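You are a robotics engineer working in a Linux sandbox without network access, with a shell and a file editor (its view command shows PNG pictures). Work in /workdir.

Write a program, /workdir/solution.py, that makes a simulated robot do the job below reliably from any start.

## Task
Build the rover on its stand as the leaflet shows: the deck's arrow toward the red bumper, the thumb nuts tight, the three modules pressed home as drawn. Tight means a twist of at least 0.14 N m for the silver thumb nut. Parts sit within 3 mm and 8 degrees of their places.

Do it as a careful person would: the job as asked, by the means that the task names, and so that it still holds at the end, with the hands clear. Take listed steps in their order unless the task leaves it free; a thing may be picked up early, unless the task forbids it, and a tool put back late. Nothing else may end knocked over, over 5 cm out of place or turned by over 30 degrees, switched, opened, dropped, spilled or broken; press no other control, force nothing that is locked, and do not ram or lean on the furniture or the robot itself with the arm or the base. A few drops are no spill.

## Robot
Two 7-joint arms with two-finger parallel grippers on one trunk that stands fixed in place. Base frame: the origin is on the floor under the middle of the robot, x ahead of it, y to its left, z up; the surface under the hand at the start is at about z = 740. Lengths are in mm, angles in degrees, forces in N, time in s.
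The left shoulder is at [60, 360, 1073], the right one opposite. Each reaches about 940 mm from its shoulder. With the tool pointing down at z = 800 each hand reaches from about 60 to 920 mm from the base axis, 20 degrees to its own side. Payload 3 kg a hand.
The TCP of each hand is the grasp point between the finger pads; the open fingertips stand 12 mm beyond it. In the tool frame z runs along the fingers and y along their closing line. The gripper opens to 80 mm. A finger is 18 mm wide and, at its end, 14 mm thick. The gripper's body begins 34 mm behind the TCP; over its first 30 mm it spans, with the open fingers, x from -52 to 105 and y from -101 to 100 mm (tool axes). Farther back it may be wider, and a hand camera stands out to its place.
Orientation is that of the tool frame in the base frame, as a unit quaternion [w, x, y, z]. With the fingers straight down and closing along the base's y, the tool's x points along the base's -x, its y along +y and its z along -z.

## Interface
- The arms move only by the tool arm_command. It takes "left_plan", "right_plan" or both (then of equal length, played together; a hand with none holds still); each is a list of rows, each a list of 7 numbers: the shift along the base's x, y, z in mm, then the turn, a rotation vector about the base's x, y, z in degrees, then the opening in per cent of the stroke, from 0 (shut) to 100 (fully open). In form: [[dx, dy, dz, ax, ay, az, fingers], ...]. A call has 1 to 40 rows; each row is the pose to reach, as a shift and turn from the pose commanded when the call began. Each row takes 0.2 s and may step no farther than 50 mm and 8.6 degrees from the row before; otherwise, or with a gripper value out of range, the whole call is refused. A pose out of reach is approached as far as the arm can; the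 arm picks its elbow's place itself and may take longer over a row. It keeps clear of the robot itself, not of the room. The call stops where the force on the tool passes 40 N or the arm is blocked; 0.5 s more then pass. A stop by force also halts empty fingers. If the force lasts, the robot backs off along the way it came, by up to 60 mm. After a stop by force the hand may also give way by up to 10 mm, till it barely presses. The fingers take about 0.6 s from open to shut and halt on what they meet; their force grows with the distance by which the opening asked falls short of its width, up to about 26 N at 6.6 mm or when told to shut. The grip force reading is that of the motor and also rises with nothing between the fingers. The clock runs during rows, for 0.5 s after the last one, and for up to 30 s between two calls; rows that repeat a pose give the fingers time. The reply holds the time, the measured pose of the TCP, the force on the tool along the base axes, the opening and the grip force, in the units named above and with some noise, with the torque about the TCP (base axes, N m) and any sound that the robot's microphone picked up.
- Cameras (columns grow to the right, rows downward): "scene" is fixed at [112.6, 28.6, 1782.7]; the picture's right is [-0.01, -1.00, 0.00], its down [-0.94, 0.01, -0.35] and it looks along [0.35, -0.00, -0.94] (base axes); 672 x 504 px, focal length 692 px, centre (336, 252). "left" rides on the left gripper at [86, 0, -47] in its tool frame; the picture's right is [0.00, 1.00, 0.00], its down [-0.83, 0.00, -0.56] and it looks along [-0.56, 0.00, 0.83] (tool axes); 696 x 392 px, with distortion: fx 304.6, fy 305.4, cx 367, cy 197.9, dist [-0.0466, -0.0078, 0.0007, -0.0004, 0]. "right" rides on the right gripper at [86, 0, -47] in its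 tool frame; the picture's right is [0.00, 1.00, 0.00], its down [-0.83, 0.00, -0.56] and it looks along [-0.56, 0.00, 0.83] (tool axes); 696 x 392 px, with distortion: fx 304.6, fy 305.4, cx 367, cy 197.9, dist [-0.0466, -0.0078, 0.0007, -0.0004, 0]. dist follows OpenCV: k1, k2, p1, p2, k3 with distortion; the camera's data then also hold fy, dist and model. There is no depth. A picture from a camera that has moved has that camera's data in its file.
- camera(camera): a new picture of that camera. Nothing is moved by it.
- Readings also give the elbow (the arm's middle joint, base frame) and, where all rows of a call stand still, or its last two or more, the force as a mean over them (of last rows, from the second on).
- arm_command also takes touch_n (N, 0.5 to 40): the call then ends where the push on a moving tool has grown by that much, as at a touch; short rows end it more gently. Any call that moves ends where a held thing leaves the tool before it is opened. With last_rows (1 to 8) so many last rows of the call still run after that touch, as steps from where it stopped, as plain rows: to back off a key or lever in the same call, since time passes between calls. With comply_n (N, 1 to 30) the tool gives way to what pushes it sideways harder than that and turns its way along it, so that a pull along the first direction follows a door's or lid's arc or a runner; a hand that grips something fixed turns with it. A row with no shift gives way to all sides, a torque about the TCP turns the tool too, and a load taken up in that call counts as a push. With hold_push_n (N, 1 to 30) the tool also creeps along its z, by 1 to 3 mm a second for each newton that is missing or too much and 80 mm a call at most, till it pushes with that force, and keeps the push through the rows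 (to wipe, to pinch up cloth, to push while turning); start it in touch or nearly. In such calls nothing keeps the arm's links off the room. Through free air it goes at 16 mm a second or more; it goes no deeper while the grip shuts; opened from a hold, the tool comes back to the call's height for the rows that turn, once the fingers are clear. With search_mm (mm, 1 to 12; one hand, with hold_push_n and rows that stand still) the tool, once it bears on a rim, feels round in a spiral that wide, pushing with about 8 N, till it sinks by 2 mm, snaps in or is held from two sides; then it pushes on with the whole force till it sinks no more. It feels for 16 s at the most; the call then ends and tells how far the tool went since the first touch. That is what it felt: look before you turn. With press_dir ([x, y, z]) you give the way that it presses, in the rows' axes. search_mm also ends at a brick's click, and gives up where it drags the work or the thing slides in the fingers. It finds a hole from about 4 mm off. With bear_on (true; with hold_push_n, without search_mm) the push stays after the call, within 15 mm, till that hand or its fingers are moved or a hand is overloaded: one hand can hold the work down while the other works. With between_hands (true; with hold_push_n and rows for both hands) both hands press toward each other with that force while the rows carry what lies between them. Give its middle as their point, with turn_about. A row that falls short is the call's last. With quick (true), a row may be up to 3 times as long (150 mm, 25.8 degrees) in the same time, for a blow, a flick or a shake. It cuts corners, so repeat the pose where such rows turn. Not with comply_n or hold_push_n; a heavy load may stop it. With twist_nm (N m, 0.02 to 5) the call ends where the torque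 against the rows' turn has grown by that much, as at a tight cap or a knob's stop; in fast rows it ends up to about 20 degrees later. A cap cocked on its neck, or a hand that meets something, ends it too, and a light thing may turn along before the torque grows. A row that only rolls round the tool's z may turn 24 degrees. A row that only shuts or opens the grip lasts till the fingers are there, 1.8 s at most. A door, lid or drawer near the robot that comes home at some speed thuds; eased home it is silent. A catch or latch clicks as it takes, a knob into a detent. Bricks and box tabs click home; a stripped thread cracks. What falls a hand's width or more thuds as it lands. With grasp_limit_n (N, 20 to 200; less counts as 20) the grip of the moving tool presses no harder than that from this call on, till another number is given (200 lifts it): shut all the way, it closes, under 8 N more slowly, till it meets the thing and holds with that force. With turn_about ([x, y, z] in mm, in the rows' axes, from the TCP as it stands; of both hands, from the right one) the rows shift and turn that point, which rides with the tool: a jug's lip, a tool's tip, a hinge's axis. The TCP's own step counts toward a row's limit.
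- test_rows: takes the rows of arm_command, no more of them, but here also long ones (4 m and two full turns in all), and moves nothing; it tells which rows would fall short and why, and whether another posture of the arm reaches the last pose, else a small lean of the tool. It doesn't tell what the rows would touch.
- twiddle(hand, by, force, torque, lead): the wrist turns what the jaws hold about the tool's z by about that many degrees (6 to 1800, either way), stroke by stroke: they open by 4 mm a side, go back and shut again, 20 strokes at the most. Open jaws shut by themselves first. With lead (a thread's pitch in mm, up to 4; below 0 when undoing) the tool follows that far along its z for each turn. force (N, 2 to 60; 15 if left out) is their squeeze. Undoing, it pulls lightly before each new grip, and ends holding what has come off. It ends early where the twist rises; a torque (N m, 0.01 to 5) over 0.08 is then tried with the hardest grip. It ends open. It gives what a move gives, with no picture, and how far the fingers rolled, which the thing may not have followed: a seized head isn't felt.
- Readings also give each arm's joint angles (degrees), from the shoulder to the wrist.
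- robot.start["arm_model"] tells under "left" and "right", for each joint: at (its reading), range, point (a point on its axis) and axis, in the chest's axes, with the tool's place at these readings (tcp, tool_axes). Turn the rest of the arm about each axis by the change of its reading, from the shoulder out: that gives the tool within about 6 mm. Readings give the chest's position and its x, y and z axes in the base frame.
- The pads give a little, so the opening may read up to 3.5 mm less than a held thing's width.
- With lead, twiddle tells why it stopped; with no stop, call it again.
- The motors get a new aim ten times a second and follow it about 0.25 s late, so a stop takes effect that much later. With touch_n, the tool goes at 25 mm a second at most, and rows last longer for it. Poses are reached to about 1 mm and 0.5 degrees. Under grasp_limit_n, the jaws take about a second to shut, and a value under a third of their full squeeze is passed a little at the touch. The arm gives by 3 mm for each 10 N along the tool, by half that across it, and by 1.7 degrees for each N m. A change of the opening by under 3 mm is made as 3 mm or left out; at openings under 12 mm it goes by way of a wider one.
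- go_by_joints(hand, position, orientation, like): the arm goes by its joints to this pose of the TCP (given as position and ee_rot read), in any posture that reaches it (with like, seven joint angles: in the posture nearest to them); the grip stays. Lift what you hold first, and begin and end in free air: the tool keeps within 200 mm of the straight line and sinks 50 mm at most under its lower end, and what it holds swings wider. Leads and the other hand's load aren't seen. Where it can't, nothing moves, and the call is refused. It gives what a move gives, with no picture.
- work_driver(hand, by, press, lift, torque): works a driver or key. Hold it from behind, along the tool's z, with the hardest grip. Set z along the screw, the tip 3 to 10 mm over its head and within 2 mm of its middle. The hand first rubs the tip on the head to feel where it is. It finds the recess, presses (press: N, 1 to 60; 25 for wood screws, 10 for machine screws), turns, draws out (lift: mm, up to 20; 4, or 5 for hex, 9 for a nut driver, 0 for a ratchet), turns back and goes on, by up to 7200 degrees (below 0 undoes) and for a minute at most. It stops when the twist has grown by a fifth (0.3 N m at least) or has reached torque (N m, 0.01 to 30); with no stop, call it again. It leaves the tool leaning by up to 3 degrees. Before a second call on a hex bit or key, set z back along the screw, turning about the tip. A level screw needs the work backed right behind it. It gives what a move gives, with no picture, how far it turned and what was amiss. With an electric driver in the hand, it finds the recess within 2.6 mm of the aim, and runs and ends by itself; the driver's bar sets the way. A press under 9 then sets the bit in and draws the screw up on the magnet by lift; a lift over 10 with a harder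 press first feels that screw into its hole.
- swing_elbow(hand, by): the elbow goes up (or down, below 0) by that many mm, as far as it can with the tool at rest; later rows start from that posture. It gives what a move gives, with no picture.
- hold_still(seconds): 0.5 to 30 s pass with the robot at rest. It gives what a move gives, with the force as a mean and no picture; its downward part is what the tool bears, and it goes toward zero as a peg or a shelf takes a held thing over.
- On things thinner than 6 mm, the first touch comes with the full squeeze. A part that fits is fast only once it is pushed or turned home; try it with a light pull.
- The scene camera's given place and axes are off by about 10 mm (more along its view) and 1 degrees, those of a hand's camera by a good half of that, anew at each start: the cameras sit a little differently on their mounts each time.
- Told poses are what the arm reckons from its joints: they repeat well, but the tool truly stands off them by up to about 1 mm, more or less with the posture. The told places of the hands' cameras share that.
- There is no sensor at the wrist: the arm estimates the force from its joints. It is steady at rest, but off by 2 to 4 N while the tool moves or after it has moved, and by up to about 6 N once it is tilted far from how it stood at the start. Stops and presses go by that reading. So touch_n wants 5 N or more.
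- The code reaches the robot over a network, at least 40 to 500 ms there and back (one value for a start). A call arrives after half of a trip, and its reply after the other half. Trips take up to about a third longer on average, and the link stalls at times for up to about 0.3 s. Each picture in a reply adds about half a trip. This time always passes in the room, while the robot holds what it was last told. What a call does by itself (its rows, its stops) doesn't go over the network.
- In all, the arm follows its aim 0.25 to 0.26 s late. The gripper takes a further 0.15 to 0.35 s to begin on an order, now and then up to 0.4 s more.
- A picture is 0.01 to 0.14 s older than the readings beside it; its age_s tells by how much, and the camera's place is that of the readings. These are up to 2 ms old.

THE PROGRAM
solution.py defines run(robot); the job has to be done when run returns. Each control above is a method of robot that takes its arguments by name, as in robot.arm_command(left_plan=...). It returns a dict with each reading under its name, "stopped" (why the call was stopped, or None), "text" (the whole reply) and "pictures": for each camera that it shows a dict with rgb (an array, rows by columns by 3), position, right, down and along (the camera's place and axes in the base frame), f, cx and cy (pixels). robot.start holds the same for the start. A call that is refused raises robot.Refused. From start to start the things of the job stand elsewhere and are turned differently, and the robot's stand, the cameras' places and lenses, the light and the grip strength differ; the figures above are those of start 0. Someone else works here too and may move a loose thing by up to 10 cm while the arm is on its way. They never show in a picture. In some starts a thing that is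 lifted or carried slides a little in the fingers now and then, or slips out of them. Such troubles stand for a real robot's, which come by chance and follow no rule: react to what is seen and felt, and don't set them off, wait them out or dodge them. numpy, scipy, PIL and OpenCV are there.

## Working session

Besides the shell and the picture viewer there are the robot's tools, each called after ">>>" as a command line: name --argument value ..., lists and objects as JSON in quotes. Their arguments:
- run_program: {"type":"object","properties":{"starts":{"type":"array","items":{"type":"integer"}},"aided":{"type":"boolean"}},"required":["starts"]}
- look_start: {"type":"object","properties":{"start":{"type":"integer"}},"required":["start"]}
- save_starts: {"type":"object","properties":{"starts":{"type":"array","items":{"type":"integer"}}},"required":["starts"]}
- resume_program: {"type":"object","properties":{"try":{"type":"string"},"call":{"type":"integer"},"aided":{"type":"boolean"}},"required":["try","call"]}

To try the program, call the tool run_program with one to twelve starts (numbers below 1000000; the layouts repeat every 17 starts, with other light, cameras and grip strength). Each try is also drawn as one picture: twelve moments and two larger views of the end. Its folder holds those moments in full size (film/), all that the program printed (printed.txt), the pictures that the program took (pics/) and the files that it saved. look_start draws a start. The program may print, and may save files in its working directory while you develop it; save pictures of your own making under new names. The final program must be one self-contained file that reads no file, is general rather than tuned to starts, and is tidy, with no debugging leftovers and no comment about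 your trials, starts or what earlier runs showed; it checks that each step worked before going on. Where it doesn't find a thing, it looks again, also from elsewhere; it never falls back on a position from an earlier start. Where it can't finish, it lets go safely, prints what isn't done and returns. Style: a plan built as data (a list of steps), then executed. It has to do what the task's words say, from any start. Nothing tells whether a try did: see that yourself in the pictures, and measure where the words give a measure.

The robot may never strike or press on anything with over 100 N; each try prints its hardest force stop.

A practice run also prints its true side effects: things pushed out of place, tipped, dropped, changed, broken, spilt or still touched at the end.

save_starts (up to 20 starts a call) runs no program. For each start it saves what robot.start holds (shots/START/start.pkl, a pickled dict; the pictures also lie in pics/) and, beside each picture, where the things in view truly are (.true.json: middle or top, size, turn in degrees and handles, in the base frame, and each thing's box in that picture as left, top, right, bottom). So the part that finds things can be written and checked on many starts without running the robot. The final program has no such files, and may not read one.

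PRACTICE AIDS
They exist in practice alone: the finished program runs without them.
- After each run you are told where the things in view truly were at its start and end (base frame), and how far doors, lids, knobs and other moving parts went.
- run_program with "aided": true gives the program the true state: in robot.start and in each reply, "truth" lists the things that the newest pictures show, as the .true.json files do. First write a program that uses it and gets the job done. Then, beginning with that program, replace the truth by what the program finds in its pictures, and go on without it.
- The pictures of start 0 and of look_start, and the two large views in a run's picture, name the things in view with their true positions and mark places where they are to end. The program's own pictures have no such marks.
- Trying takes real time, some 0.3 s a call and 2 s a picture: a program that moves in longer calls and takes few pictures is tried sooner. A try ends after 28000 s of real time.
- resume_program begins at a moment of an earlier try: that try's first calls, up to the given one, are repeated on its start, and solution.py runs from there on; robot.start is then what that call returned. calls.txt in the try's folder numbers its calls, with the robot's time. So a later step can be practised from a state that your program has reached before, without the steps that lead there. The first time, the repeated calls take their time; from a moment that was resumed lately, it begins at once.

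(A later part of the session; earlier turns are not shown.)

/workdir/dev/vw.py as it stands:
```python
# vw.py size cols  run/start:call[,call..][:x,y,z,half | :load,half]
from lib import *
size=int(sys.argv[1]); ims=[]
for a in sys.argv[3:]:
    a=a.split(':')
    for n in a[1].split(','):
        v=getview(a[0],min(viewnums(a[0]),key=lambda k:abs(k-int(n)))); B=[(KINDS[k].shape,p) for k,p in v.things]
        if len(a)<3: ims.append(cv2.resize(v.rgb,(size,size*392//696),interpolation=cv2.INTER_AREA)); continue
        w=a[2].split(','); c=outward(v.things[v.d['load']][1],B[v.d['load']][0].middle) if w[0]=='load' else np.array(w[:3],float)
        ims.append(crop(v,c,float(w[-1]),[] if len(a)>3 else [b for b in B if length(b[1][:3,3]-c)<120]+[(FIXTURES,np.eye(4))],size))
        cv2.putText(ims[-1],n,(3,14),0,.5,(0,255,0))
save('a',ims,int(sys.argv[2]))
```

```bash
cd /workdir/dev; f(){ sed 's/ M \[.*\] op/ op/; s/ q\[.*//; s/  */ /g' | cut -c1-${1:-110}; }; echo == 256; ./L 31/256 1440 1642 | grep -E "TAKE|push|held|PRINT|STEP|heard|confirm contr|identify.*contr" | f | head -24; ./L 31/256 1590 1615 | grep " \. " | f | head -12;  echo == 269; ./L 31/269 1625 1835 | grep -E "TAKE|push|held|PRINT|STEP|heard|confirm range|identify.*range|seat " | f | head -44
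```

```text
== 256
#1442 confirm controller -0.82/0.06 0.7 0.5 -0.1 -6.5 0.5 4.2
#1442 confirm controller -0.52/0.08 -0.1 -1.2 -0.9 -1.0 -4.7 1.4
#1451 confirm controller -0.55/0.06 0.0 -1.5 -0.6 2.8 0.6 1.4
#1469 identify [65. 30. 75.] controller 1.55/0.53 (51.2,21.4,76.7 t40)
#1469 TAKE controller (51.2,21.4,76.7 t40) right c13.2 w53 op61/67 15/7 -> (-1.3,-162.7,16.5 t45)
#1477 confirm controller 1.20/0.68 0.5 0.8 -1.2 -6.6 -4.8 0.2
#1480 NOTE ['stopped in row 2 (right hand): the held thing left the tool; the commanded pose is now the measur
#1482 PRINT place the controller: the jaws missed the controller
#1502 confirm controller 0.01/0.18 0.0 0.5 -0.1 3.6 -0.2 -2.4
#1502 confirm controller -0.53/0.09 0.5 -0.7 -1.0 -2.2 1.6 2.6
#1511 confirm controller -0.55/0.08 0.2 1.1 0.0 -0.6 2.6 -0.4
#1529 identify [62. 27. 75.] controller 1.59/0.75 (75.7,33.8,80.9 t10)
#1529 TAKE controller (75.7,33.8,80.9 t10) right c3.9 w53 op67/67 8/8 -> (-59.6,-163.9,17.3 t0)
#1537 confirm controller 1.31/0.67 0.6 -0.1 0.6 1.2 0.5 0.1
#1537 confirm controller 1.16/0.46 0.3 -0.4 -0.6 0.0 -0.0 -0.2
#1547 fit fit_held 0.54 -0.0 0.7 0.1 -0.1 -0.1 0.0
#1547 fit fit_held 0.39 -0.0 0.6 -0.9 0.2 -0.9 -0.1
#1547 fit fit_held 0.59 0.1 0.7 1.7 -0.0 -0.4 -0.0
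#1547 fit fit_held 0.36 -0.0 0.3 -0.9 0.0 0.2 -0.0
#1547 fit fit_held 0.35 0.0 0.1 0.2 -0.1 -0.1 0.1
#1547 fit fit_held 0.43 -0.0 -0.2 -0.3 -0.0 0.3 0.0
#1547 fit fit_held 0.30 -0.1 -0.5 -0.7 0.1 0.4 -0.0
#1547 fit fit_held 0.61 -0.0 0.1 0.2 -0.2 -0.9 0.0
#1547 held 0.1 0.7 -0.3 -0.0 -0.4 -0.0
#1590 . arm r 7 [458.2,1.8,830.3] F [2.9,3.7,2.3] op 19.9 39.8
#1591 . arm r 2 [458.1,0.5,829.3] F [2.2,-0.1,0.7] op 34.9 0.1
#1592 . arm r 6 [458.2,0.4,879.3] F [1.2,-0.3,0.7] op 34.9 0.1
#1595 . go_ r 0 [399.7,-400.0,1200.0] F [3.5,0.9,3.3] op 34.9 0.1
#1596 . go_ l 0 [457.4,159.9,871.3] F [-2.5,-0.2,-1.0] op 79.8 0.0
#1597 . arm l 2 [457.2,159.7,871.5] F [-2.7,0.7,-0.6] op 0.0 31.0
#1598 . arm l 7 [457.6,159.8,836.2] F [-2.0,-0.3,-0.6] op 0.0 31.2
#1599 . arm l 3 [457.2,159.8,832.7] F [-2.0,0.6,-2.2] op 0.0 31.0
#1600 . go_ r 0 [458.9,2.2,874.8] F [1.4,-0.1,0.7] op 34.9 0.0
#1601 . arm r 2 [459.1,2.1,874.8] F [0.5,-0.4,0.7] op 0.0 31.4
#1602 . arm r 7 [459.2,2.5,840.0] F [2.1,0.9,0.7] op 0.0 30.8
#1603 . arm r 1 [459.2,2.6,839.8] F [1.9,0.6,3.0] op 0.0 30.9
== 269
#1625 push snap False above 5.7 F [ 4.8 -1.6 22.4]
#1628 fit fit_held 0.83 -0.0 0.0 0.0 0.0 0.0 -0.0
#1628 fit fit_held 0.29 -0.0 0.1 -0.8 0.0 0.1 -0.0
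#1628 fit fit_held 0.82 0.0 0.0 2.0 0.0 -0.0 -0.0
#1628 fit fit_held 0.04 0.0 0.1 0.1 0.0 -0.0 -0.0
#1628 fit fit_held 0.05 0.0 -0.1 0.1 -0.0 -0.0 0.0
#1628 fit fit_held 0.41 0.0 0.0 1.1 0.0 0.2 -0.0
#1628 fit fit_held 0.41 -0.0 0.0 -0.9 0.0 0.2 -0.0
#1628 fit fit_held 0.83 -0.2 -0.0 0.1 0.1 -0.0 0.0
#1628 held -0.0 0.0 0.0 0.0 0.0 -0.0
#1628 fit locate_seat 0.44 0.1 -0.1 -0.0 -0.0 -0.0 -0.0
#1628 fit locate_seat 0.48 0.2 -0.5 0.0 -0.0 -0.0 -0.0
#1628 seat 0.1 -0.1 -0.0 -0.0 -0.0 -0.0
#1649 push snap False above -3.8 F [ 2.6 -6.5 27.8]
#1654 fit locate_seat 0.44 -0.1 -0.6 0.1 -0.0 0.0 -0.0
#1654 fit locate_seat 0.47 -0.9 -0.9 -0.0 -0.0 0.0 -0.0
#1654 seat -0.1 -0.6 0.1 -0.0 0.0 -0.0
#1654 confirm range sensor -0.66/0.11 -1.2 0.1 0.5 0.1 -0.7 0.3
#1654 confirm range sensor -0.65/0.12 -0.5 0.2 0.1 0.2 -0.4 0.5
#1654 confirm range sensor -0.84/0.11 -0.6 0.4 0.2 0.1 -0.5 0.3
#1664 fit locate_seat 0.55 -0.6 -0.5 0.0 -0.0 0.0 -0.1
#1664 fit locate_seat 0.57 -0.5 -0.5 0.0 -0.0 -0.0 -0.2
#1664 seat -0.6 -0.5 0.0 -0.0 0.0 -0.1
#1664 confirm range sensor -0.15/0.17 -0.6 0.1 0.7 -1.6 -3.0 -0.9
#1664 confirm range sensor -0.22/0.15 -0.7 0.5 -1.0 -2.1 0.6 -0.3
#1664 confirm range sensor -0.22/0.14 -0.3 0.8 0.9 -0.6 0.8 -2.1
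#1664 confirm range sensor -0.14/0.17 -0.7 -0.4 0.4 -3.2 -3.8 -2.3
#1664 identify [ 3. 0. 116.] range sensor 1.39/0.69 (37.9,-0.4,79.2 t178)
#1664 confirm range sensor 1.42/0.65 -0.4 0.0 -0.2 0.0 0.0 -0.3
#1664 PRINT place the range sensor: the range sensor doesn't sit in its place
#1674 TAKE range sensor (37.7,-0.4,79.8 t180) left c22.4 w46 op60/60 0/0 -> (148.2,-167.4,19.0 t180)
#1681 confirm range sensor 1.20/0.63 0.7 0.2 -0.8 0.1 0.1 -0.2
#1681 confirm range sensor 1.23/0.62 -0.2 0.0 -0.7 0.0 -0.0 -0.1
#1694 PRINT place the range sensor: test drop
#1720 confirm range sensor -1.11/0.07 -0.1 -0.1 -0.6 1.2 -0.1 -0.8
#1720 confirm range sensor -0.76/0.18 -0.5 -0.5 -0.8 4.0 -0.8 0.4
#1738 identify [53. 18. 82.] range sensor 0.87/0.57 (58.6,20.8,91.3 t91)
#1738 TAKE range sensor (58.6,20.8,91.3 t91) right c10.2 w30 op44/44 53/38 -> (-46.9,-147.5,20.1 t90)
#1747 confirm range sensor 0.50/0.64 1.0 -0.2 0.6 -1.1 0.3 -3.3
#1747 confirm range sensor 0.45/0.58 -0.0 0.1 -0.1 -0.0 0.0 -1.0
#1756 PRINT place the range sensor: test drop
#1782 identify [ 4.3 -135.6 30. ] range sensor 0.65/0.73 (4.9,-145.3,18.6 t5)
#1782 TAKE range sensor (4.9,-145.3,18.6 t5) right c1.2 w18 op32/32 5/0 -> (0.0,-0.0,120.0 t0)
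#1789 confirm range sensor 0.35/0.63 -0.3 0.2 -0.5 -0.1 -0.4 -0.3
```

```bash
cd /workdir/dev; cat > F <<'E'
#!/usr/bin/env bash
grep -v " fit " | sed 's/ M \[.*\] op/ op/; s/ q\[.*//; s/  */ /g' | cut -c1-${1:-100}
E
chmod +x F; echo == 256; ./L 31/256 1555 1642 | ./F | grep -E "TAKE|push|held|PRINT|STEP|heard"; echo == 269; ./L 31/269 1560 1835 | ./F | grep -E "TAKE|push|held|PRINT|STEP|heard|seat " | head -30;  ./L 31/269 1630 1652 | ./F | grep " \. " | cut -d' ' -f1,6- | tr '\n' ';'; python vw.py 350 5 31/256:1575,1594,1630 31/269:1608,1628,1654,1799,1815,1840,1843
```

```text
== 256
#1567 held -0.0 0.2 0.4 0.0 0.2 -0.1
#1589 push snap False above 1.8 F [ 4.3 -11.3 33. ]
#1594 STEP 23 press the controller sim 2995 real 3589 cpu 230
#1616 push snap False above 6.2 F [ 1.9 -2.8 32.6]
#1642 PRINT press the controller: the controller isn't where it was
== 269
#1566 held -1.5 0.0 -0.2 -0.2 -7.4 0.0
#1566 seat 0.3 -0.4 0.0 -0.0 0.0 -0.1
#1569 held -0.0 -0.0 -0.0 -0.0 -0.1 0.0
#1569 seat 0.2 -0.0 -0.0 -0.0 -0.0 -0.0
#1578 push snap False above 5.8 F [ 0.8 -1.4 20.4]
#1581 held -0.0 -0.0 -0.0 0.0 -0.0 0.0
#1581 seat 0.3 -0.1 -0.0 -0.0 -0.0 -0.0
#1595 push snap False above 5.9 F [-0.6 2.1 24.6]
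#1598 held -0.0 -0.0 -0.0 0.0 -0.0 0.0
#1598 seat 0.1 -0.0 -0.0 -0.0 -0.0 -0.0
#1610 push snap False above 5.7 F [ 5.1 -1.6 22.7]
#1613 held -0.0 -0.0 -0.0 0.0 -0.0 -0.0
#1613 seat 0.5 -0.1 0.1 -0.0 0.0 -0.0
#1625 push snap False above 5.7 F [ 4.8 -1.6 22.4]
#1628 held -0.0 0.0 0.0 0.0 0.0 -0.0
#1628 seat 0.1 -0.1 -0.0 -0.0 -0.0 -0.0
#1649 push snap False above -3.8 F [ 2.6 -6.5 27.8]
#1654 seat -0.1 -0.6 0.1 -0.0 0.0 -0.0
#1664 seat -0.6 -0.5 0.0 -0.0 0.0 -0.1
#1664 PRINT place the range sensor: the range sensor doesn't sit in its place
#1674 TAKE range sensor (37.7,-0.4,79.8 t180) left c22.4 w46 op60/60 0/0 -> (148.2,-167.4,19.0 t180)
#1694 PRINT place the range sensor: test drop
#1738 TAKE range sensor (58.6,20.8,91.3 t91) right c10.2 w30 op44/44 53/38 -> (-46.9,-147.5,20.1 t90
#1756 PRINT place the range sensor: test drop
#1782 TAKE range sensor (4.9,-145.3,18.6 t5) right c1.2 w18 op32/32 5/0 -> (0.0,-0.0,120.0 t0)
#1802 held 0.0 0.9 -2.3 0.1 -0.2 0.2
#1802 seat -0.5 -0.3 0.0 -0.0 0.0 0.0
#1825 push snap False above -0.5 F [-0.4 -0.1 33.3]
#1830 seat -0.4 0.1 0.1 -0.0 0.0 -0.3
#1830 STEP 27 press the range sensor sim 3241 real 4240 cpu 328
#1630 [458.9,26.6,869.6] F [1.3,-0.7,-1.2] op 45.2 30.9;#1631 [459.1,26.8,868.3] F [1.6,-1.1,0.8] op 45.2 29.9;#1632 [458.3,26.8,866.9] F [2.3,-0.1,-2.1] op 45.2 31.1;#1633 [458.2,26.6,866.1] F [2.4,-0.1,-0.3] op 45.2 30.7;#1634 [458.2,26.7,866.1] F [2.3,-1.2,3.4] op 45.2 30.6;#1635 [458.2,26.6,866.1] F [1.9,-0.8,6.6] op 45.2 30.6;#1636 [458.2,26.6,866.0] F [1.1,-0.3,9.7] op 45.2 30.7;#1637 [458.2,26.6,866.0] F [3.2,0.0,14.5] op 45.2 31.1;#1638 [458.2,26.5,866.0] F [2.5,0.6,17.6] op 45.2 31.2;#1639 [458.2,26.5,866.0] F [2.2,-0.8,20.1] op 45.2 30.9;#1640 [458.3,26.2,865.7] F [1.7,-1.0,24.9] op 45.5 30.9;#1641 [458.1,25.4,864.7] F [4.2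,-2.6,24.5] op 45.5 30.5;#1642 [458.2,25.2,863.9] F [4.3,-3.2,25.6] op 45.5 31.3;#1643 [458.1,24.4,863.4] F [4.1,-4.3,26.9] op 45.5 30.8;#1644 [458.2,24.4,862.5] F [3.3,-5.4,28.7] op 45.5 31.5;#1645 [458.2,24.6,861.1] F [4.2,-5.9,28.7] op 45.5 31.1;#1646 [458.2,24.6,860.6] F [4.5,-6.1,28.7] op 45.5 30.8;#1647 [457.9,24.7,859.0] F [3.8,-6.5,28.0] op 45.5 30.8;#1648 [457.9,24.5,857.5] F [3.5,-6.0,27.5] op 45.5 30.6;#1649 [457.7,24.8,856.5] F [2.6,-6.5,27.8] op 45.5 30.9;#1650 [457.7,26.2,856.9] F [0.4,-3.0,-1.2] op 45.2 30.4;#1651 [457.8,26.6,856.8] F [0.7,-0.5,-2.9] op 60.4 0.1;#1652 [457.4,-16.3,881.6] F [0.3,1.1,-1.5] op 60.4 0.0;
```

View /workdir/v/a.jpg

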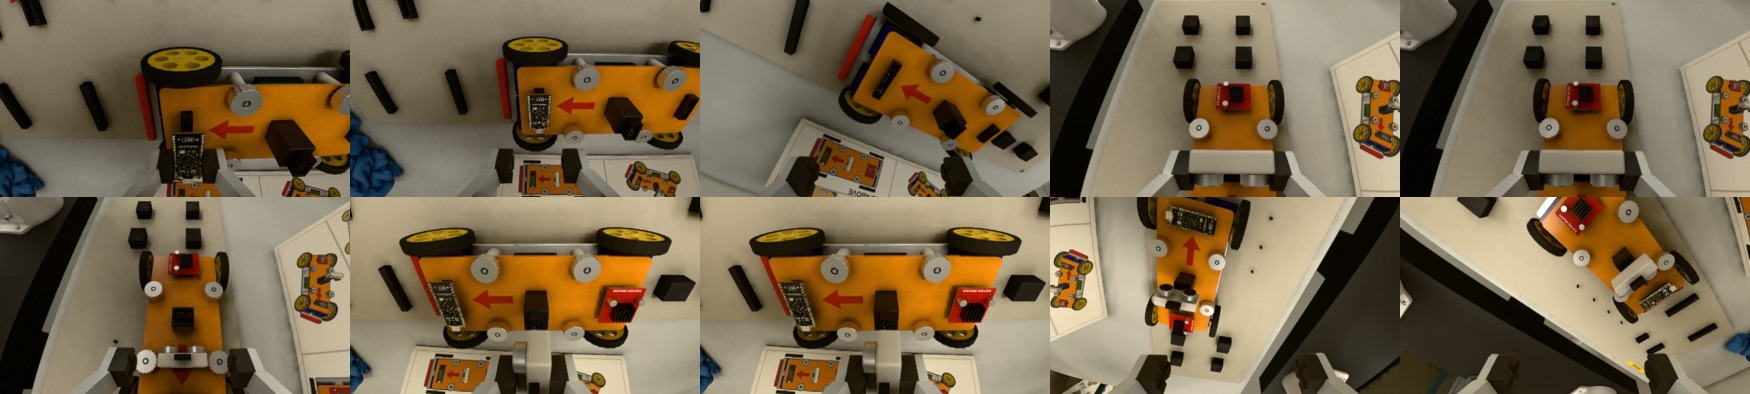

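```bash
cd /workdir; ls; ls runs | tail -20; cd dev; wc -l src/*.py
```

```text
__pycache__
dev
pics
runs
shots
solution.py
start0
v
028_start347
028_start348
028_start349
028_start351
028_start352
028_start353
029_start343
030_start343
031_start255
031_start256
031_start257
031_start258
031_start260
031_start261
031_start263
031_start265
031_start266
031_start268
031_start269
031_start270
   267 src/a_geom.py
   151 src/b_kit.py
   187 src/c_view.py
    59 src/d_fit.py
   357 src/e_find.py
   212 src/f_arm.py
   323 src/g_plan.py
   129 src/h_scene.py
   243 src/i_hands.py
   491 src/j_job.py
  2419 total
```

```bash
cd /workdir/dev; cat src/j_job.py
```

```text
# ---------------------------------------------------------------- the steps of the job

# Where a part belongs, how far above that it begins to go in, the heights at which it may be let go, how far
# it may stand proud till it is made fast, and whether it is a push fit.
Seat = namedtuple("Seat", "name kind pose entry drops proud plugged", defaults=[(0,), 0, False])
PROBES = [0 * X] + [far * turn(a * Z) @ X for far in (0.8, 1.6) for a in (0, 180, 90, 270, 45, 225, 135, 315)]
LEVEL = (10, 10, 0.01, 0.001, 0.001, 3)
OVER_CHASSIS = np.array([(-45, 0, 65), (45, 0, 65)])
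TIPPING_PUSH, FIRM_PUSH, HARDEST_PUSH = 10, 19, 31
TIGHT, NUT_GRIP, WRIST_STROKE = 0.16, 32, 282


def goals_of(seat):
    return [(0.25 * k, moved(seat.pose, drop * Z)) for k, drop in enumerate(seat.drops)]


def rolled(tool, start, end):
    """Tool poses, a row apart, that turn clockwise from one angle to another."""
    count = max(1, int(np.ceil(abs(end - start) / 23.6)))
    return list(stepped(tool, np.outer(np.linspace(start, end, count + 1), np.r_[0 * Z, -Z])))


class Builder(Hands):
    """Each step either does its part of the job and sees that it is done, or raises a Setback and can be tried anew."""

    def find_kit(self):
        """Finds the mat from above, then calibrates the cameras and finds all that lies about from near by."""
        views, score = [], 0
        for ahead, aside in ((520, 220), (640, 260), (420, 300)):
            if score < 0.9:
                for arm in self.arms:
                    arm.frame = np.eye(4)
                    arm.swing(self.lookout(arm, ahead, aside)) or arm.slide(self.lookout(arm, ahead, aside))
                views += [arm.look() for arm in self.arms]
                frame, score = locate_kit(views)
        if score < 0.7:
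            raise Setback("the kit isn't in sight")
        frame = frame @ fit(FIXTURES, np.eye(4), [view.placed(frame, np.eye(4)) for view in views],
                            (), LEVEL, (8, 5, 3))[0]
        self.scene = Scene([(LEAFLET, pose((0, 230, 139), turn(60 * X)))])
        for arm in self.arms:
            arm.frame = frame
        self.working = self.arms[0]
        sweeps = [(arm, self.sweep(arm)) for arm in self.arms[::-1]]
        points = []
        for arm, views in sweeps:
            arm.correction, seen = calibrate(views)
            points.append(seen)
        for doubt, reaches in ((LEVEL, (28, 18, 11, 7)), ((10, 10, 10, 0.001, 0.001, 3), (4, 2, 1.5))):
            views = [view.placed(frame, arm.correction) for arm, views in sweeps for view in views]
            shift, share = fit(FIXTURES, np.eye(4), views, (), doubt, reaches)
            frame = frame @ shift
        if share < 0.4:
            raise Setback("the pictures don't agree on where the kit is")
        views = [view.placed(frame, arm.correction) for arm, views in sweeps for view in views]
        for arm in self.arms:
            arm.frame = frame
        self.scene = Scene(locate_leaflet(views, inward(frame, np.concatenate(points))) + locate_clutter(views))
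        self.scene.things.append(Thing(KINDS["deck"],
                                       fit(DECK, pose(DECK_ON_RAILS), views, (), LEVEL, (12, 7, 4, 2))[0]))
        self.scene.update(views)

    def find_parts(self):
        """Looks for the parts that are missing: where they were, on the rover, and then all over the table."""
        for look in (self.follow_leads, self.search_tops, self.search_table, self.follow_leads):
            if self.scene.missing():
                look()

    def follow_leads(self):
        for _ in range(4):
            if self.scene.missing() and self.scene.leads:
                spot, radius = self.scene.leads.pop(0)
                self.scene.update(self.look_round(spot, 3 + radius // 60, (130 + radius, 190 + radius)), spot, radius)

    def search_tops(self):
        """Looks whether a part that was lost has fallen onto the chassis or the deck."""
        for spots in (OVER_CHASSIS, DECK_ON_RAILS + np.outer((-40, 40), X)):
            if self.scene.missing() and self.scene.once_lost and self.scene.relief().at(spots).min() > 20:
                self.scene.explain_tops([view for spot in spots for view in self.look_round(spot, 3, (190, 240))])

    def search_table(self):
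        turned = RANDOM.uniform(-30, 30)
        self.scene.update([view for arm in self.by_turn() for view in self.sweep(arm, turned)])

    def review(self, spot):
        """After a setback: frees the hand, looks at what lies round the spot, and finds what has gone missing."""
        if self.scene and self.scene.things:
            self.recover()
            self.follow_board()
            if spot is not None:
                self.scene.update(self.look_round(spot, 3, (190, 240)), spot, 90)
            self.find_parts()

    def follow_board(self):
        """Looks whether the work board, which lies loose, has been shifted, and keeps the frame on it."""
        views = self.look_round(np.array([0, -70, PLATE_TOP]), 3, (250, 290))
        riders = [(CHASSIS, np.eye(4))] + self.scene.bodies()[1:]
        still = fit(BOARD, np.eye(4), views, riders, (0.3, 0.03), (2,))[1]
        guesses = pose(sorted(itertools.product(range(-60, 61, 20), range(-60, 61, 20), [0]), key=length))
        wide = (fit(FIXTURES, guess, views, (), LEVEL, (28, 18, 11))[0] for guess in guesses if still < 0.35)
        for guess in itertools.chain([np.eye(4)], wide):
            shift, share = fit(BOARD, guess, views, [(shape, guess @ at) for shape, at in riders], LEVEL, (12, 7, 4, 2))
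            if share > max(still + 0.15, 0.55):
                for arm in self.arms:
                    arm.frame = arm.frame @ shift
                return self.scene.leave_behind(inverse(shift))

    def locate_seat(self, seat, views, others):
        """Where a seat is by these pictures of the chassis or of the deck, which both have a little play."""
        shape, home = (DECK, DECK_SEAT.pose) if seat.pose[2, 3] > DECK_TOP else (CHASSIS, np.eye(4))
        others = [body for body in others if body[0] not in (shape, FIXTURES)]
        near = fit(shape, home, views, others, (0.5, 0.5, 0.4, 0.005, 0.005, 0.1), (5, 3, 2))
        far = fit(shape, home, views, others, (3, 3, 0.4, 0.005, 0.005, 0.3), (15, 10, 6, 3, 2))
        found, share = far if far[1] > near[1] + 0.05 else near
        return found @ inverse(home) @ seat.pose if share > 0.25 else seat.pose

    def make_room(self, seats):
        """Sets aside the parts that the growing rover would put out of reach."""
        for number, seat in enumerate(seats):
            built = [(earlier.kind.shape, earlier.pose) for earlier in seats[:number]]
            if not built or seats[number - 1].kind is seat.kind:
                continue
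            for _ in range(2 * seat.kind.count + 2):
                if not any(self.move_away(thing) or self.free_up(thing) for thing in self.hemmed_in(seat, built)):
                    break

    def hemmed_in(self, seat, built):
        """The parts for a seat that lie near the chassis and will be hard to fetch once these bodies are there."""
        for thing in self.scene.loose(seat.kind):
            if np.all(abs(thing.spot[:2] - 25 * Y[:2]) < (215, 150)) and thing.stopovers < 2:
                later = self.scene.relief(thing).plus(built)
                if not best_transfer(thing.kind, thing.pose, goals_of(seat), later, self.arms, 2.5):
                    yield thing

    def move_away(self, thing):
        """Takes a part to a free place from which it can be fetched later; tells whether there was a way."""
        number = [seat.kind for seat in SEATS].index(thing.kind)
        relief = self.scene.relief(thing)
        later = relief.plus([(seat.kind.shape, seat.pose) for seat in SEATS[:number]] + [thing.body])
        transfer = best_stopover(thing.kind, thing.pose, goals_of(SEATS[number]), relief, self.by_turn(), later)
        if transfer:
            self.shift(thing, transfer)
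        return bool(transfer)

    def free_up(self, thing):
        """Makes room round a part: sets a neighbour aside, or drags the part out; tells whether there was a way."""
        if any(self.move_away(other) for other in self.scene.neighbours(thing)):
            return True
        if not self.drag(thing):
            return False
        self.review(thing.spot)
        return True

    def shift(self, thing, transfer):
        self.take(thing, transfer)
        thing.stopovers += 1
        self.set_down(transfer.arm, transfer.put)

    def fetch(self, seat):
        """Takes the handiest part for a seat, setting it down in between where one grasp won't do."""
        goals = goals_of(seat)
        for _ in range(5):
            options = []
            urgent = [thing for thing in self.scene.obstacles(seat) if thing.kind is seat.kind]
            for thing in sorted(self.scene.loose(seat.kind),
                                key=lambda thing: (thing not in urgent, length(thing.spot))):
                direct = best_transfer(seat.kind, thing.pose, goals, self.scene.relief(thing), self.by_turn())
                options.append((direct.cost if direct else np.inf, thing, direct))
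                if options[-1][0] < 2.2:
                    break
            for cost, thing, direct in sorted(options, key=lambda option: (option[1] not in urgent, option[0])):
                relief, detour = self.scene.relief(thing), None
                if cost > 3 + 2 * thing.stopovers:
                    detour = best_stopover(seat.kind, thing.pose, goals, relief, self.by_turn(), relief)
                if detour and detour.cost / 2 + 1 < cost:
                    self.shift(thing, detour)
                    break
                if direct:
                    self.take(thing, direct)
                    return direct
            else:
                if not any(self.free_up(thing) for _, thing, _ in options):
                    break
        raise Setback(f"no {seat.kind.name} lies where a hand can take it", options[0][1].spot if options else None)

    def line_up(self, arm, seat):
        """Brings the load over its seat, by pictures that show both; gives the tool's pose for the part at home."""
        for _ in range(4):
            view = self.study_load(arm)
            load = view.tool @ arm.held
            home = self.locate_seat(seat, [view], self.scene.bodies(arm.load) + [(seat.kind.shape, load)])
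            tool = likest(seat.kind, load, at_height(home, seat.pose[2, 3])) @ inverse(arm.held)
            hover = moved(tool, (seat.entry + 12) * Z)
            mm, degrees = apart(view.tool, hover)
            if mm < 3 and degrees < 4:
                return tool
            lowest = moved(tool[None], (max(seat.drops) + 2) * Z)
            if np.isinf(arm.strain(lowest) + crowding(self.scene.relief(arm.load), lowest, view.opening)):
                break
            arm.slide(hover, 8)
        raise Setback(f"the {seat.kind.name} sits badly in the fingers")

    def push(self, arm, lowest, rim=np.inf, on_rim=HARDEST_PUSH, tipping=0 * X):
        """Pushes down, a little more each time, till something snaps in; above the height of a rim, less hard.

        A hard push beyond the end of the stand tips the rover; given the way of that, the hand braces against it.
        """
        lean = 0.2 * unit((inward(arm.frame, arm.linkage.points[0]) - arm.tool[:3, 3]) * (1, 1, 0))
        in_line = arm.tool[:3, 3]
        for _ in range(28):
            at, force, home = arm.tool[:3, 3], arm.reading("wrist_force")[2], arm.snapped
            if at[2] < lowest or force > (on_rim if at[2] > rim else HARDEST_PUSH):
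                break
            if force < TIPPING_PUSH:
                in_line = at
            brace = -tipping * np.clip((at - in_line) @ tipping - 0.1, 0, 1.5)
            if not arm.play([moved(arm.aim, 1.3 * (lean - Z) + brace)]) or home:
                break

    def ease(self, arm):
        """Takes the load off the hand where it is."""
        arm.slide(pose(arm.tool[:3, 3], arm.aim[:3, :3]), 3)

    def lower_in(self, arm, seat, drop):
        """Feels for the way into a loose seat, in ever wider rings, and lowers the load till it is a drop from home."""
        for number, probe in enumerate(PROBES):
            if number % 3 == 0:
                tool = self.line_up(arm, seat)
            arm.settle(moved(tool, turn_onto(X, tool[:3, 0] * (1, 1, 0)) @ probe + (seat.entry + 2) * Z))
            arm.sink(tool[2, 3] + drop + 0.2)
            if arm.tool[2, 3] - tool[2, 3] < max(drop + 3, seat.entry - 8):
                return
            arm.slide(moved(tool, (seat.entry + (12 if number % 3 == 2 else 2)) * Z), 4)
        raise Setback(f"the {seat.kind.name} didn't go into its place", seat.pose[:3, 3])

    def plug_in(self, arm, seat):
        """Pushes a module into its socket, trying a little to the sides where it stays on the rim."""
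        for number, probe in enumerate(PROBES[:9]):
            tool = self.line_up(arm, seat)
            rim = tool[2, 3] + seat.entry - 1.4
            arm.settle(moved(tool, 1.5 * turn_onto(X, tool[:3, 0] * (1, 1, 0)) @ probe + (seat.entry + 2) * Z))
            self.push(arm, tool[2, 3] - 3, rim, FIRM_PUSH + number, np.sign(seat.pose[0, 3]) * X)
            if arm.snapped or arm.tool[2, 3] < rim:
                return
            arm.slide(moved(tool, (seat.entry + 12) * Z), 4)
        raise Setback(f"the {seat.kind.name} didn't go into its socket", seat.pose[:3, 3])

    def place(self, seat):
        """Fetches a part, puts it in its seat and looks whether it is there."""
        for thing in self.scene.loose(seat.kind):
            if sits_in(seat, thing.pose, seat.pose) and not self.scene.seated(seat):
                thing.seat = seat
        if self.scene.seated(seat):
            return
        for _ in range(4):
            others = [thing for thing in self.scene.obstacles(seat) if thing.kind is not seat.kind]
            if not any(self.move_away(thing) or self.free_up(thing) for thing in others):
                break
        transfer = self.fetch(seat)
        arm, thing = transfer.arm, transfer.arm.load
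        drop = (transfer.put.tool @ transfer.held)[2, 3] - seat.pose[2, 3]
        self.travel(arm, moved(transfer.put.tool, (seat.entry + 12 - drop) * Z))
        arm.snapped = False
        if seat.plugged:
            self.plug_in(arm, seat)
        else:
            self.lower_in(arm, seat, drop)
        self.ease(arm)
        self.let_go(arm, transfer.put.opening)
        thing.pose, thing.seat, thing.fast = likest(seat.kind, thing.pose, seat.pose), seat, arm.snapped
        if not thing.fast:
            self.approve(seat, [arm.look()])

    def seen_in(self, seat, views, finished=False):
        """Whether these pictures show a part in its seat; if so, they also tell how proud it stands."""
        thing, kind = self.scene.seated(seat), seat.kind
        home = self.locate_seat(seat, views, self.scene.bodies())
        findings = [confirm(kind, moved(home, high * Z), views, self.scene.bodies(thing), (1.5, 3))
                    for high in np.arange(0, seat.proud + 1, 2.5)]
        best = max(filter(None, findings), key=merit, default=None)
        if not (best and plausible(best) and sits_in(seat, best.pose, home, finished)):
            return False
        proud = np.clip(best.pose[2, 3] - home[2, 3], 0, seat.proud)
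        thing.pose = likest(kind, thing.pose, at_height(home, seat.pose[2, 3] + proud))
        return True

    def approve(self, seat, views):
        """Sees that a part that isn't fast yet is in its seat, taking more pictures where these leave a doubt."""
        thing = self.scene.seated(seat)
        if not self.seen_in(seat, views):
            views = self.look_round(thing.spot, 3, NEAR, thing)
            if not self.seen_in(seat, views):
                thing.seat = None
                self.refind(thing, views)
                raise Setback(f"the {seat.name} doesn't sit in its place")

    def look_over(self):
        return [view for spot in OVER_CHASSIS for view in self.look_round(spot, 2, (210, 250))]

    def inspect(self, seats):
        """Looks these seats over from all sides, and mends what is amiss."""
        views = self.look_over()
        for seat in filter(self.scene.seated, seats):
            self.approve(seat, views)
        for seat in seats:
            self.place(seat)

    def seen_home(self, seat):
        thing = self.scene.seated(seat)
        return self.seen_in(seat, self.look_round(thing.spot, 3, NEAR, thing), finished=True)

    def sign_off(self, seats):
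        """Looks the finished rover over."""
        views = self.look_over()
        for seat in seats:
            if not (self.seen_in(seat, views, finished=True) or self.seen_home(seat)):
                raise Setback(f"the {seat.name} isn't seen in its place")

    def over_nut(self, seat, opening):
        """Sets open jaws round a nut, the wrist wound back for a long stroke; gives the arm and the tool's pose."""
        tools = pose(seat.pose[:3, 3] + (FINGERTIP + 2) * Z, np.array([tool_axes(yaw) for yaw in range(0, 360, 6)]))
        options = []
        for arm in self.by_turn():
            joints, way = arm.linkage.solve(arm.frame @ tools)[0][:, 6], arm.linkage.axes[6] @ arm.linkage.tool[:3, 2]
            wound_back = abs(joints - (arm.linkage.low[6] + 20 if way > 0 else arm.linkage.high[6] - 20))
            options.append((np.median(arm.strain(tools)) + 0.3 * len(options), arm, tools[wound_back.argmin()]))
        _, arm, tool = min(options, key=lambda option: option[0])
        self.travel(arm, moved(tool, 35 * Z))
        arm.set_jaws(opening)
        view, nut = arm.look(), self.scene.seated(seat)
        seen, share = fit(NUT, nut.pose, [view], self.scene.bodies(nut), (1, 1, 0.1, 0.1, 0.1, 0.1), (8, 5, 3, 2))
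        tool = moved(tool, np.clip(seen[:3, 3] - nut.pose[:3, 3], -1.5, 1.5) * (0.6, 0.6, 0) * (share > 0.5))
        if not arm.settle(tool, 0.5, touch_n=14):
            raise Setback("the fingers met something beside the thumb nut", nut.spot)
        return arm, tool

    def stroke(self, arm, tool, start, end, opening):
        """Turns a nut from one angle to another and opens the jaws.

        Gives the tool's pose, better centred, and the twist that the nut bore: by how much the wrist's reading fell
        as the jaws opened, for the reading's error stays the same while the arm stands still.
        """
        arm.play(rolled(tool, start, start))
        if not -2.5 < arm.grip(NUT_GRIP) - 2 * NUT.high[0] < 1.5:
            arm.set_jaws(opening)
            raise Setback("the jaws missed the thumb nut")
        gripped = [arm.tool]
        turned = arm.play(rolled(moved(tool, -1.5 * Z), start, end))
        gripped.append(arm.tool)
        twist = arm.reading("wrist_torque")[2]
        arm.set_jaws(opening)
        if not turned:
            raise Setback("the wrist was stopped while turning the thumb nut")
        for held in gripped:
            tool = moved(tool, 0.6 * held[:3, 1] * (1, 1, 0) * np.clip(-inward(held, tool[:3, 3])[1], -1, 1))
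        return tool, twist - arm.reading("wrist_torque")[2]

    def tighten(self, seat):
        """Runs a nut down in long strokes till the pads slip on it, then measures in short ones that it is tight."""
        self.place(seat)
        nut, opening = self.scene.seated(seat), 2 * NUT.high[0] + 6
        for strokes in (9, 2, 4):
            arm, tool = self.over_nut(seat, opening)
            for _ in range(strokes):
                tool, _ = self.stroke(arm, tool, 0, WRIST_STROKE, opening)
                arm.play(rolled(moved(tool, 2 * Z), WRIST_STROKE, 0))
            twists = []
            while len(twists) < 12 and not nut.fast:
                tool, twist = self.stroke(arm, tool, 7 * len(twists), 7 * len(twists) + 8, opening)
                twists.append(twist)
                nut.fast = np.sum(np.array(twists) >= TIGHT) > 1
            self.let_go(arm, opening)
            if nut.fast:
                nut.pose = at_height(nut.pose, seat.pose[2, 3])
                return
            self.approve(seat, [arm.look()])
        raise Setback(f"the {seat.name} doesn't come tight")

    def point_at(self, arm, spot, lean=0):
        """Brings the shut fingertips just over what stands at a spot, the hand turned and leaning to its own side."""
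        tool = pose(spot, tool_axes(90 - 90 * arm.outside, -lean)) @ pose((-9 * np.sign(lean), 0, -FINGERTIP))
        tool = moved(tool, (3 - headroom(self.scene.relief().wider[2], finger_points(tool[None], 0))[0]) * Z)
        self.travel(arm, moved(tool, 35 * Z), 0)
        if not arm.settle(tool, 0.5):
            raise Setback(f"the {arm.side} hand was stopped over the rover", spot)
        return tool

    @contextmanager
    def holding_down(self, arm, spot):
        """Keeps one hand's fingertips on the rover while the other hand works."""
        self.point_at(arm, spot, 25)
        arm.slide(moved(arm.aim, -4 * Z), 2)
        self.working = None
        try:
            yield
        finally:
            self.withdraw()
            self.working = arm
            self.let_go(arm, 0)

    def press(self, seat):
        """Presses a module that hasn't snapped in yet home with the fingertips, while the far end is held down."""
        self.place(seat)
        thing, spot = self.scene.seated(seat), seat.pose[:3, 3]
        if thing.fast:
            return
        helper, arm = self.arms if spot[0] >= 0 else self.arms[::-1]
        with self.holding_down(helper, spot * (-1, 1, 1)) if spot[0] else nullcontext():
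            arm.snapped = False
            self.push(arm, self.point_at(arm, thing.pose[:3, 3])[2, 3] - seat.proud - 7)
            firm = arm.reading("wrist_force")[2] > HARDEST_PUSH
            self.ease(arm)
            self.let_go(arm, 0)
        if not (arm.snapped or firm and self.seen_home(seat)):
            self.approve(seat, [self.working.look()])
            raise Setback(f"the {seat.name} hasn't gone home")
        thing.pose, thing.fast = seat.pose, True


def sits_in(seat, where, home, finished=False):
    """Whether a part is in its seat; till it is made fast it may stand proud, and a push fit may be cocked too."""
    off = difference(home, likest(seat.kind, home, where))
    proud, cocked = (0, False) if finished else (seat.proud, seat.plugged)
    return length(off[:2]) < 2.4 + 1.6 * cocked and -2.4 < off[2] < proud + 2.4 and length(off[3:]) < 6 + 9 * cocked


def actions_for(seat):
    return [Builder.place] + [Builder.press] * seat.plugged + [Builder.tighten] * (seat.kind is KINDS["thumb nut"])


# ---------------------------------------------------------------- the plan

PLACES = ["rear left", "front left", "rear right", "front right"]
DRIVE_SEATS = [Seat(f"{place} wheel drive", KINDS["wheel drive"], pose((x, y, 52.7), turn(180 * Z * (y < 0))), 6.2)
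               for place, (x, y) in zip(PLACES, POCKETS)]
BATTERY_SEAT = Seat("battery", KINDS["battery"], pose(51.5 * Z), 6.2)
SPACER_SEATS = [Seat(f"{place} spacer", KINDS["spacer"], pose((x, y, 54)), 39, drops=(1, 7, 14, 22))
                for place, (x, y) in zip(PLACES, STUDS)]
DECK_SEAT = Seat("deck", KINDS["deck"], pose(DECK_TOP * Z), 15)
NUT_SEATS = [Seat(f"{place} thumb nut", KINDS["thumb nut"], pose((x, y, 75)), 12, drops=(4,), proud=5)
             for place, (x, y) in zip(PLACES, STUDS)]
MODULE_SEATS = [Seat(name, KINDS[name], pose(at), 7, proud=5, plugged=True) for name, at
                in (("controller", (80, 0, 80.4)), ("motor driver", (-78, 0, 81)), ("range sensor", (0, 0, 120)))]
UNDER_DECK, ON_TOP = DRIVE_SEATS + [BATTERY_SEAT] + SPACER_SEATS, [DECK_SEAT] + NUT_SEATS + MODULE_SEATS
SEATS = UNDER_DECK + ON_TOP

Step = namedtuple("Step", "name action arguments tries needed", defaults=[(), 10, True])


def steps_for(seats):
    return [Step(f"{action.__name__} the {seat.name}", action, [seat])
            for seat in seats for action in actions_for(seat)]


PLAN = [
    Step("find the kit", Builder.find_kit, tries=3),
    Step("find the parts", Builder.find_parts, tries=2, needed=False),
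    Step("make room round the chassis", Builder.make_room, [SEATS], tries=6, needed=False),
    *steps_for(UNDER_DECK),
    Step("check the parts under the deck", Builder.inspect, [UNDER_DECK]),
    *steps_for(ON_TOP),
    Step("check the rover", Builder.sign_off, [ON_TOP], tries=2),
]


def attempt(builder, step):
    """Carries a step out, anew after each setback; tells whether it worked."""
    spot = None
    for number in range(step.tries):
        try:
            if number:
                builder.review(spot)
            step.action(builder, *step.arguments)
            return True
        except (Setback, ValueError, builder.refused) as trouble:
            spot = getattr(trouble, "spot", None)
            print(f"{step.name}: {trouble}")
    return False


def run(robot):
    builder = Builder(robot)
    for number, step in enumerate(PLAN):
        if not attempt(builder, step) and step.needed:
            print("Not done:", ", ".join(step.name for step in PLAN[number:]))
            break
    else:
        print("The rover is built.")
    builder.withdraw()
```

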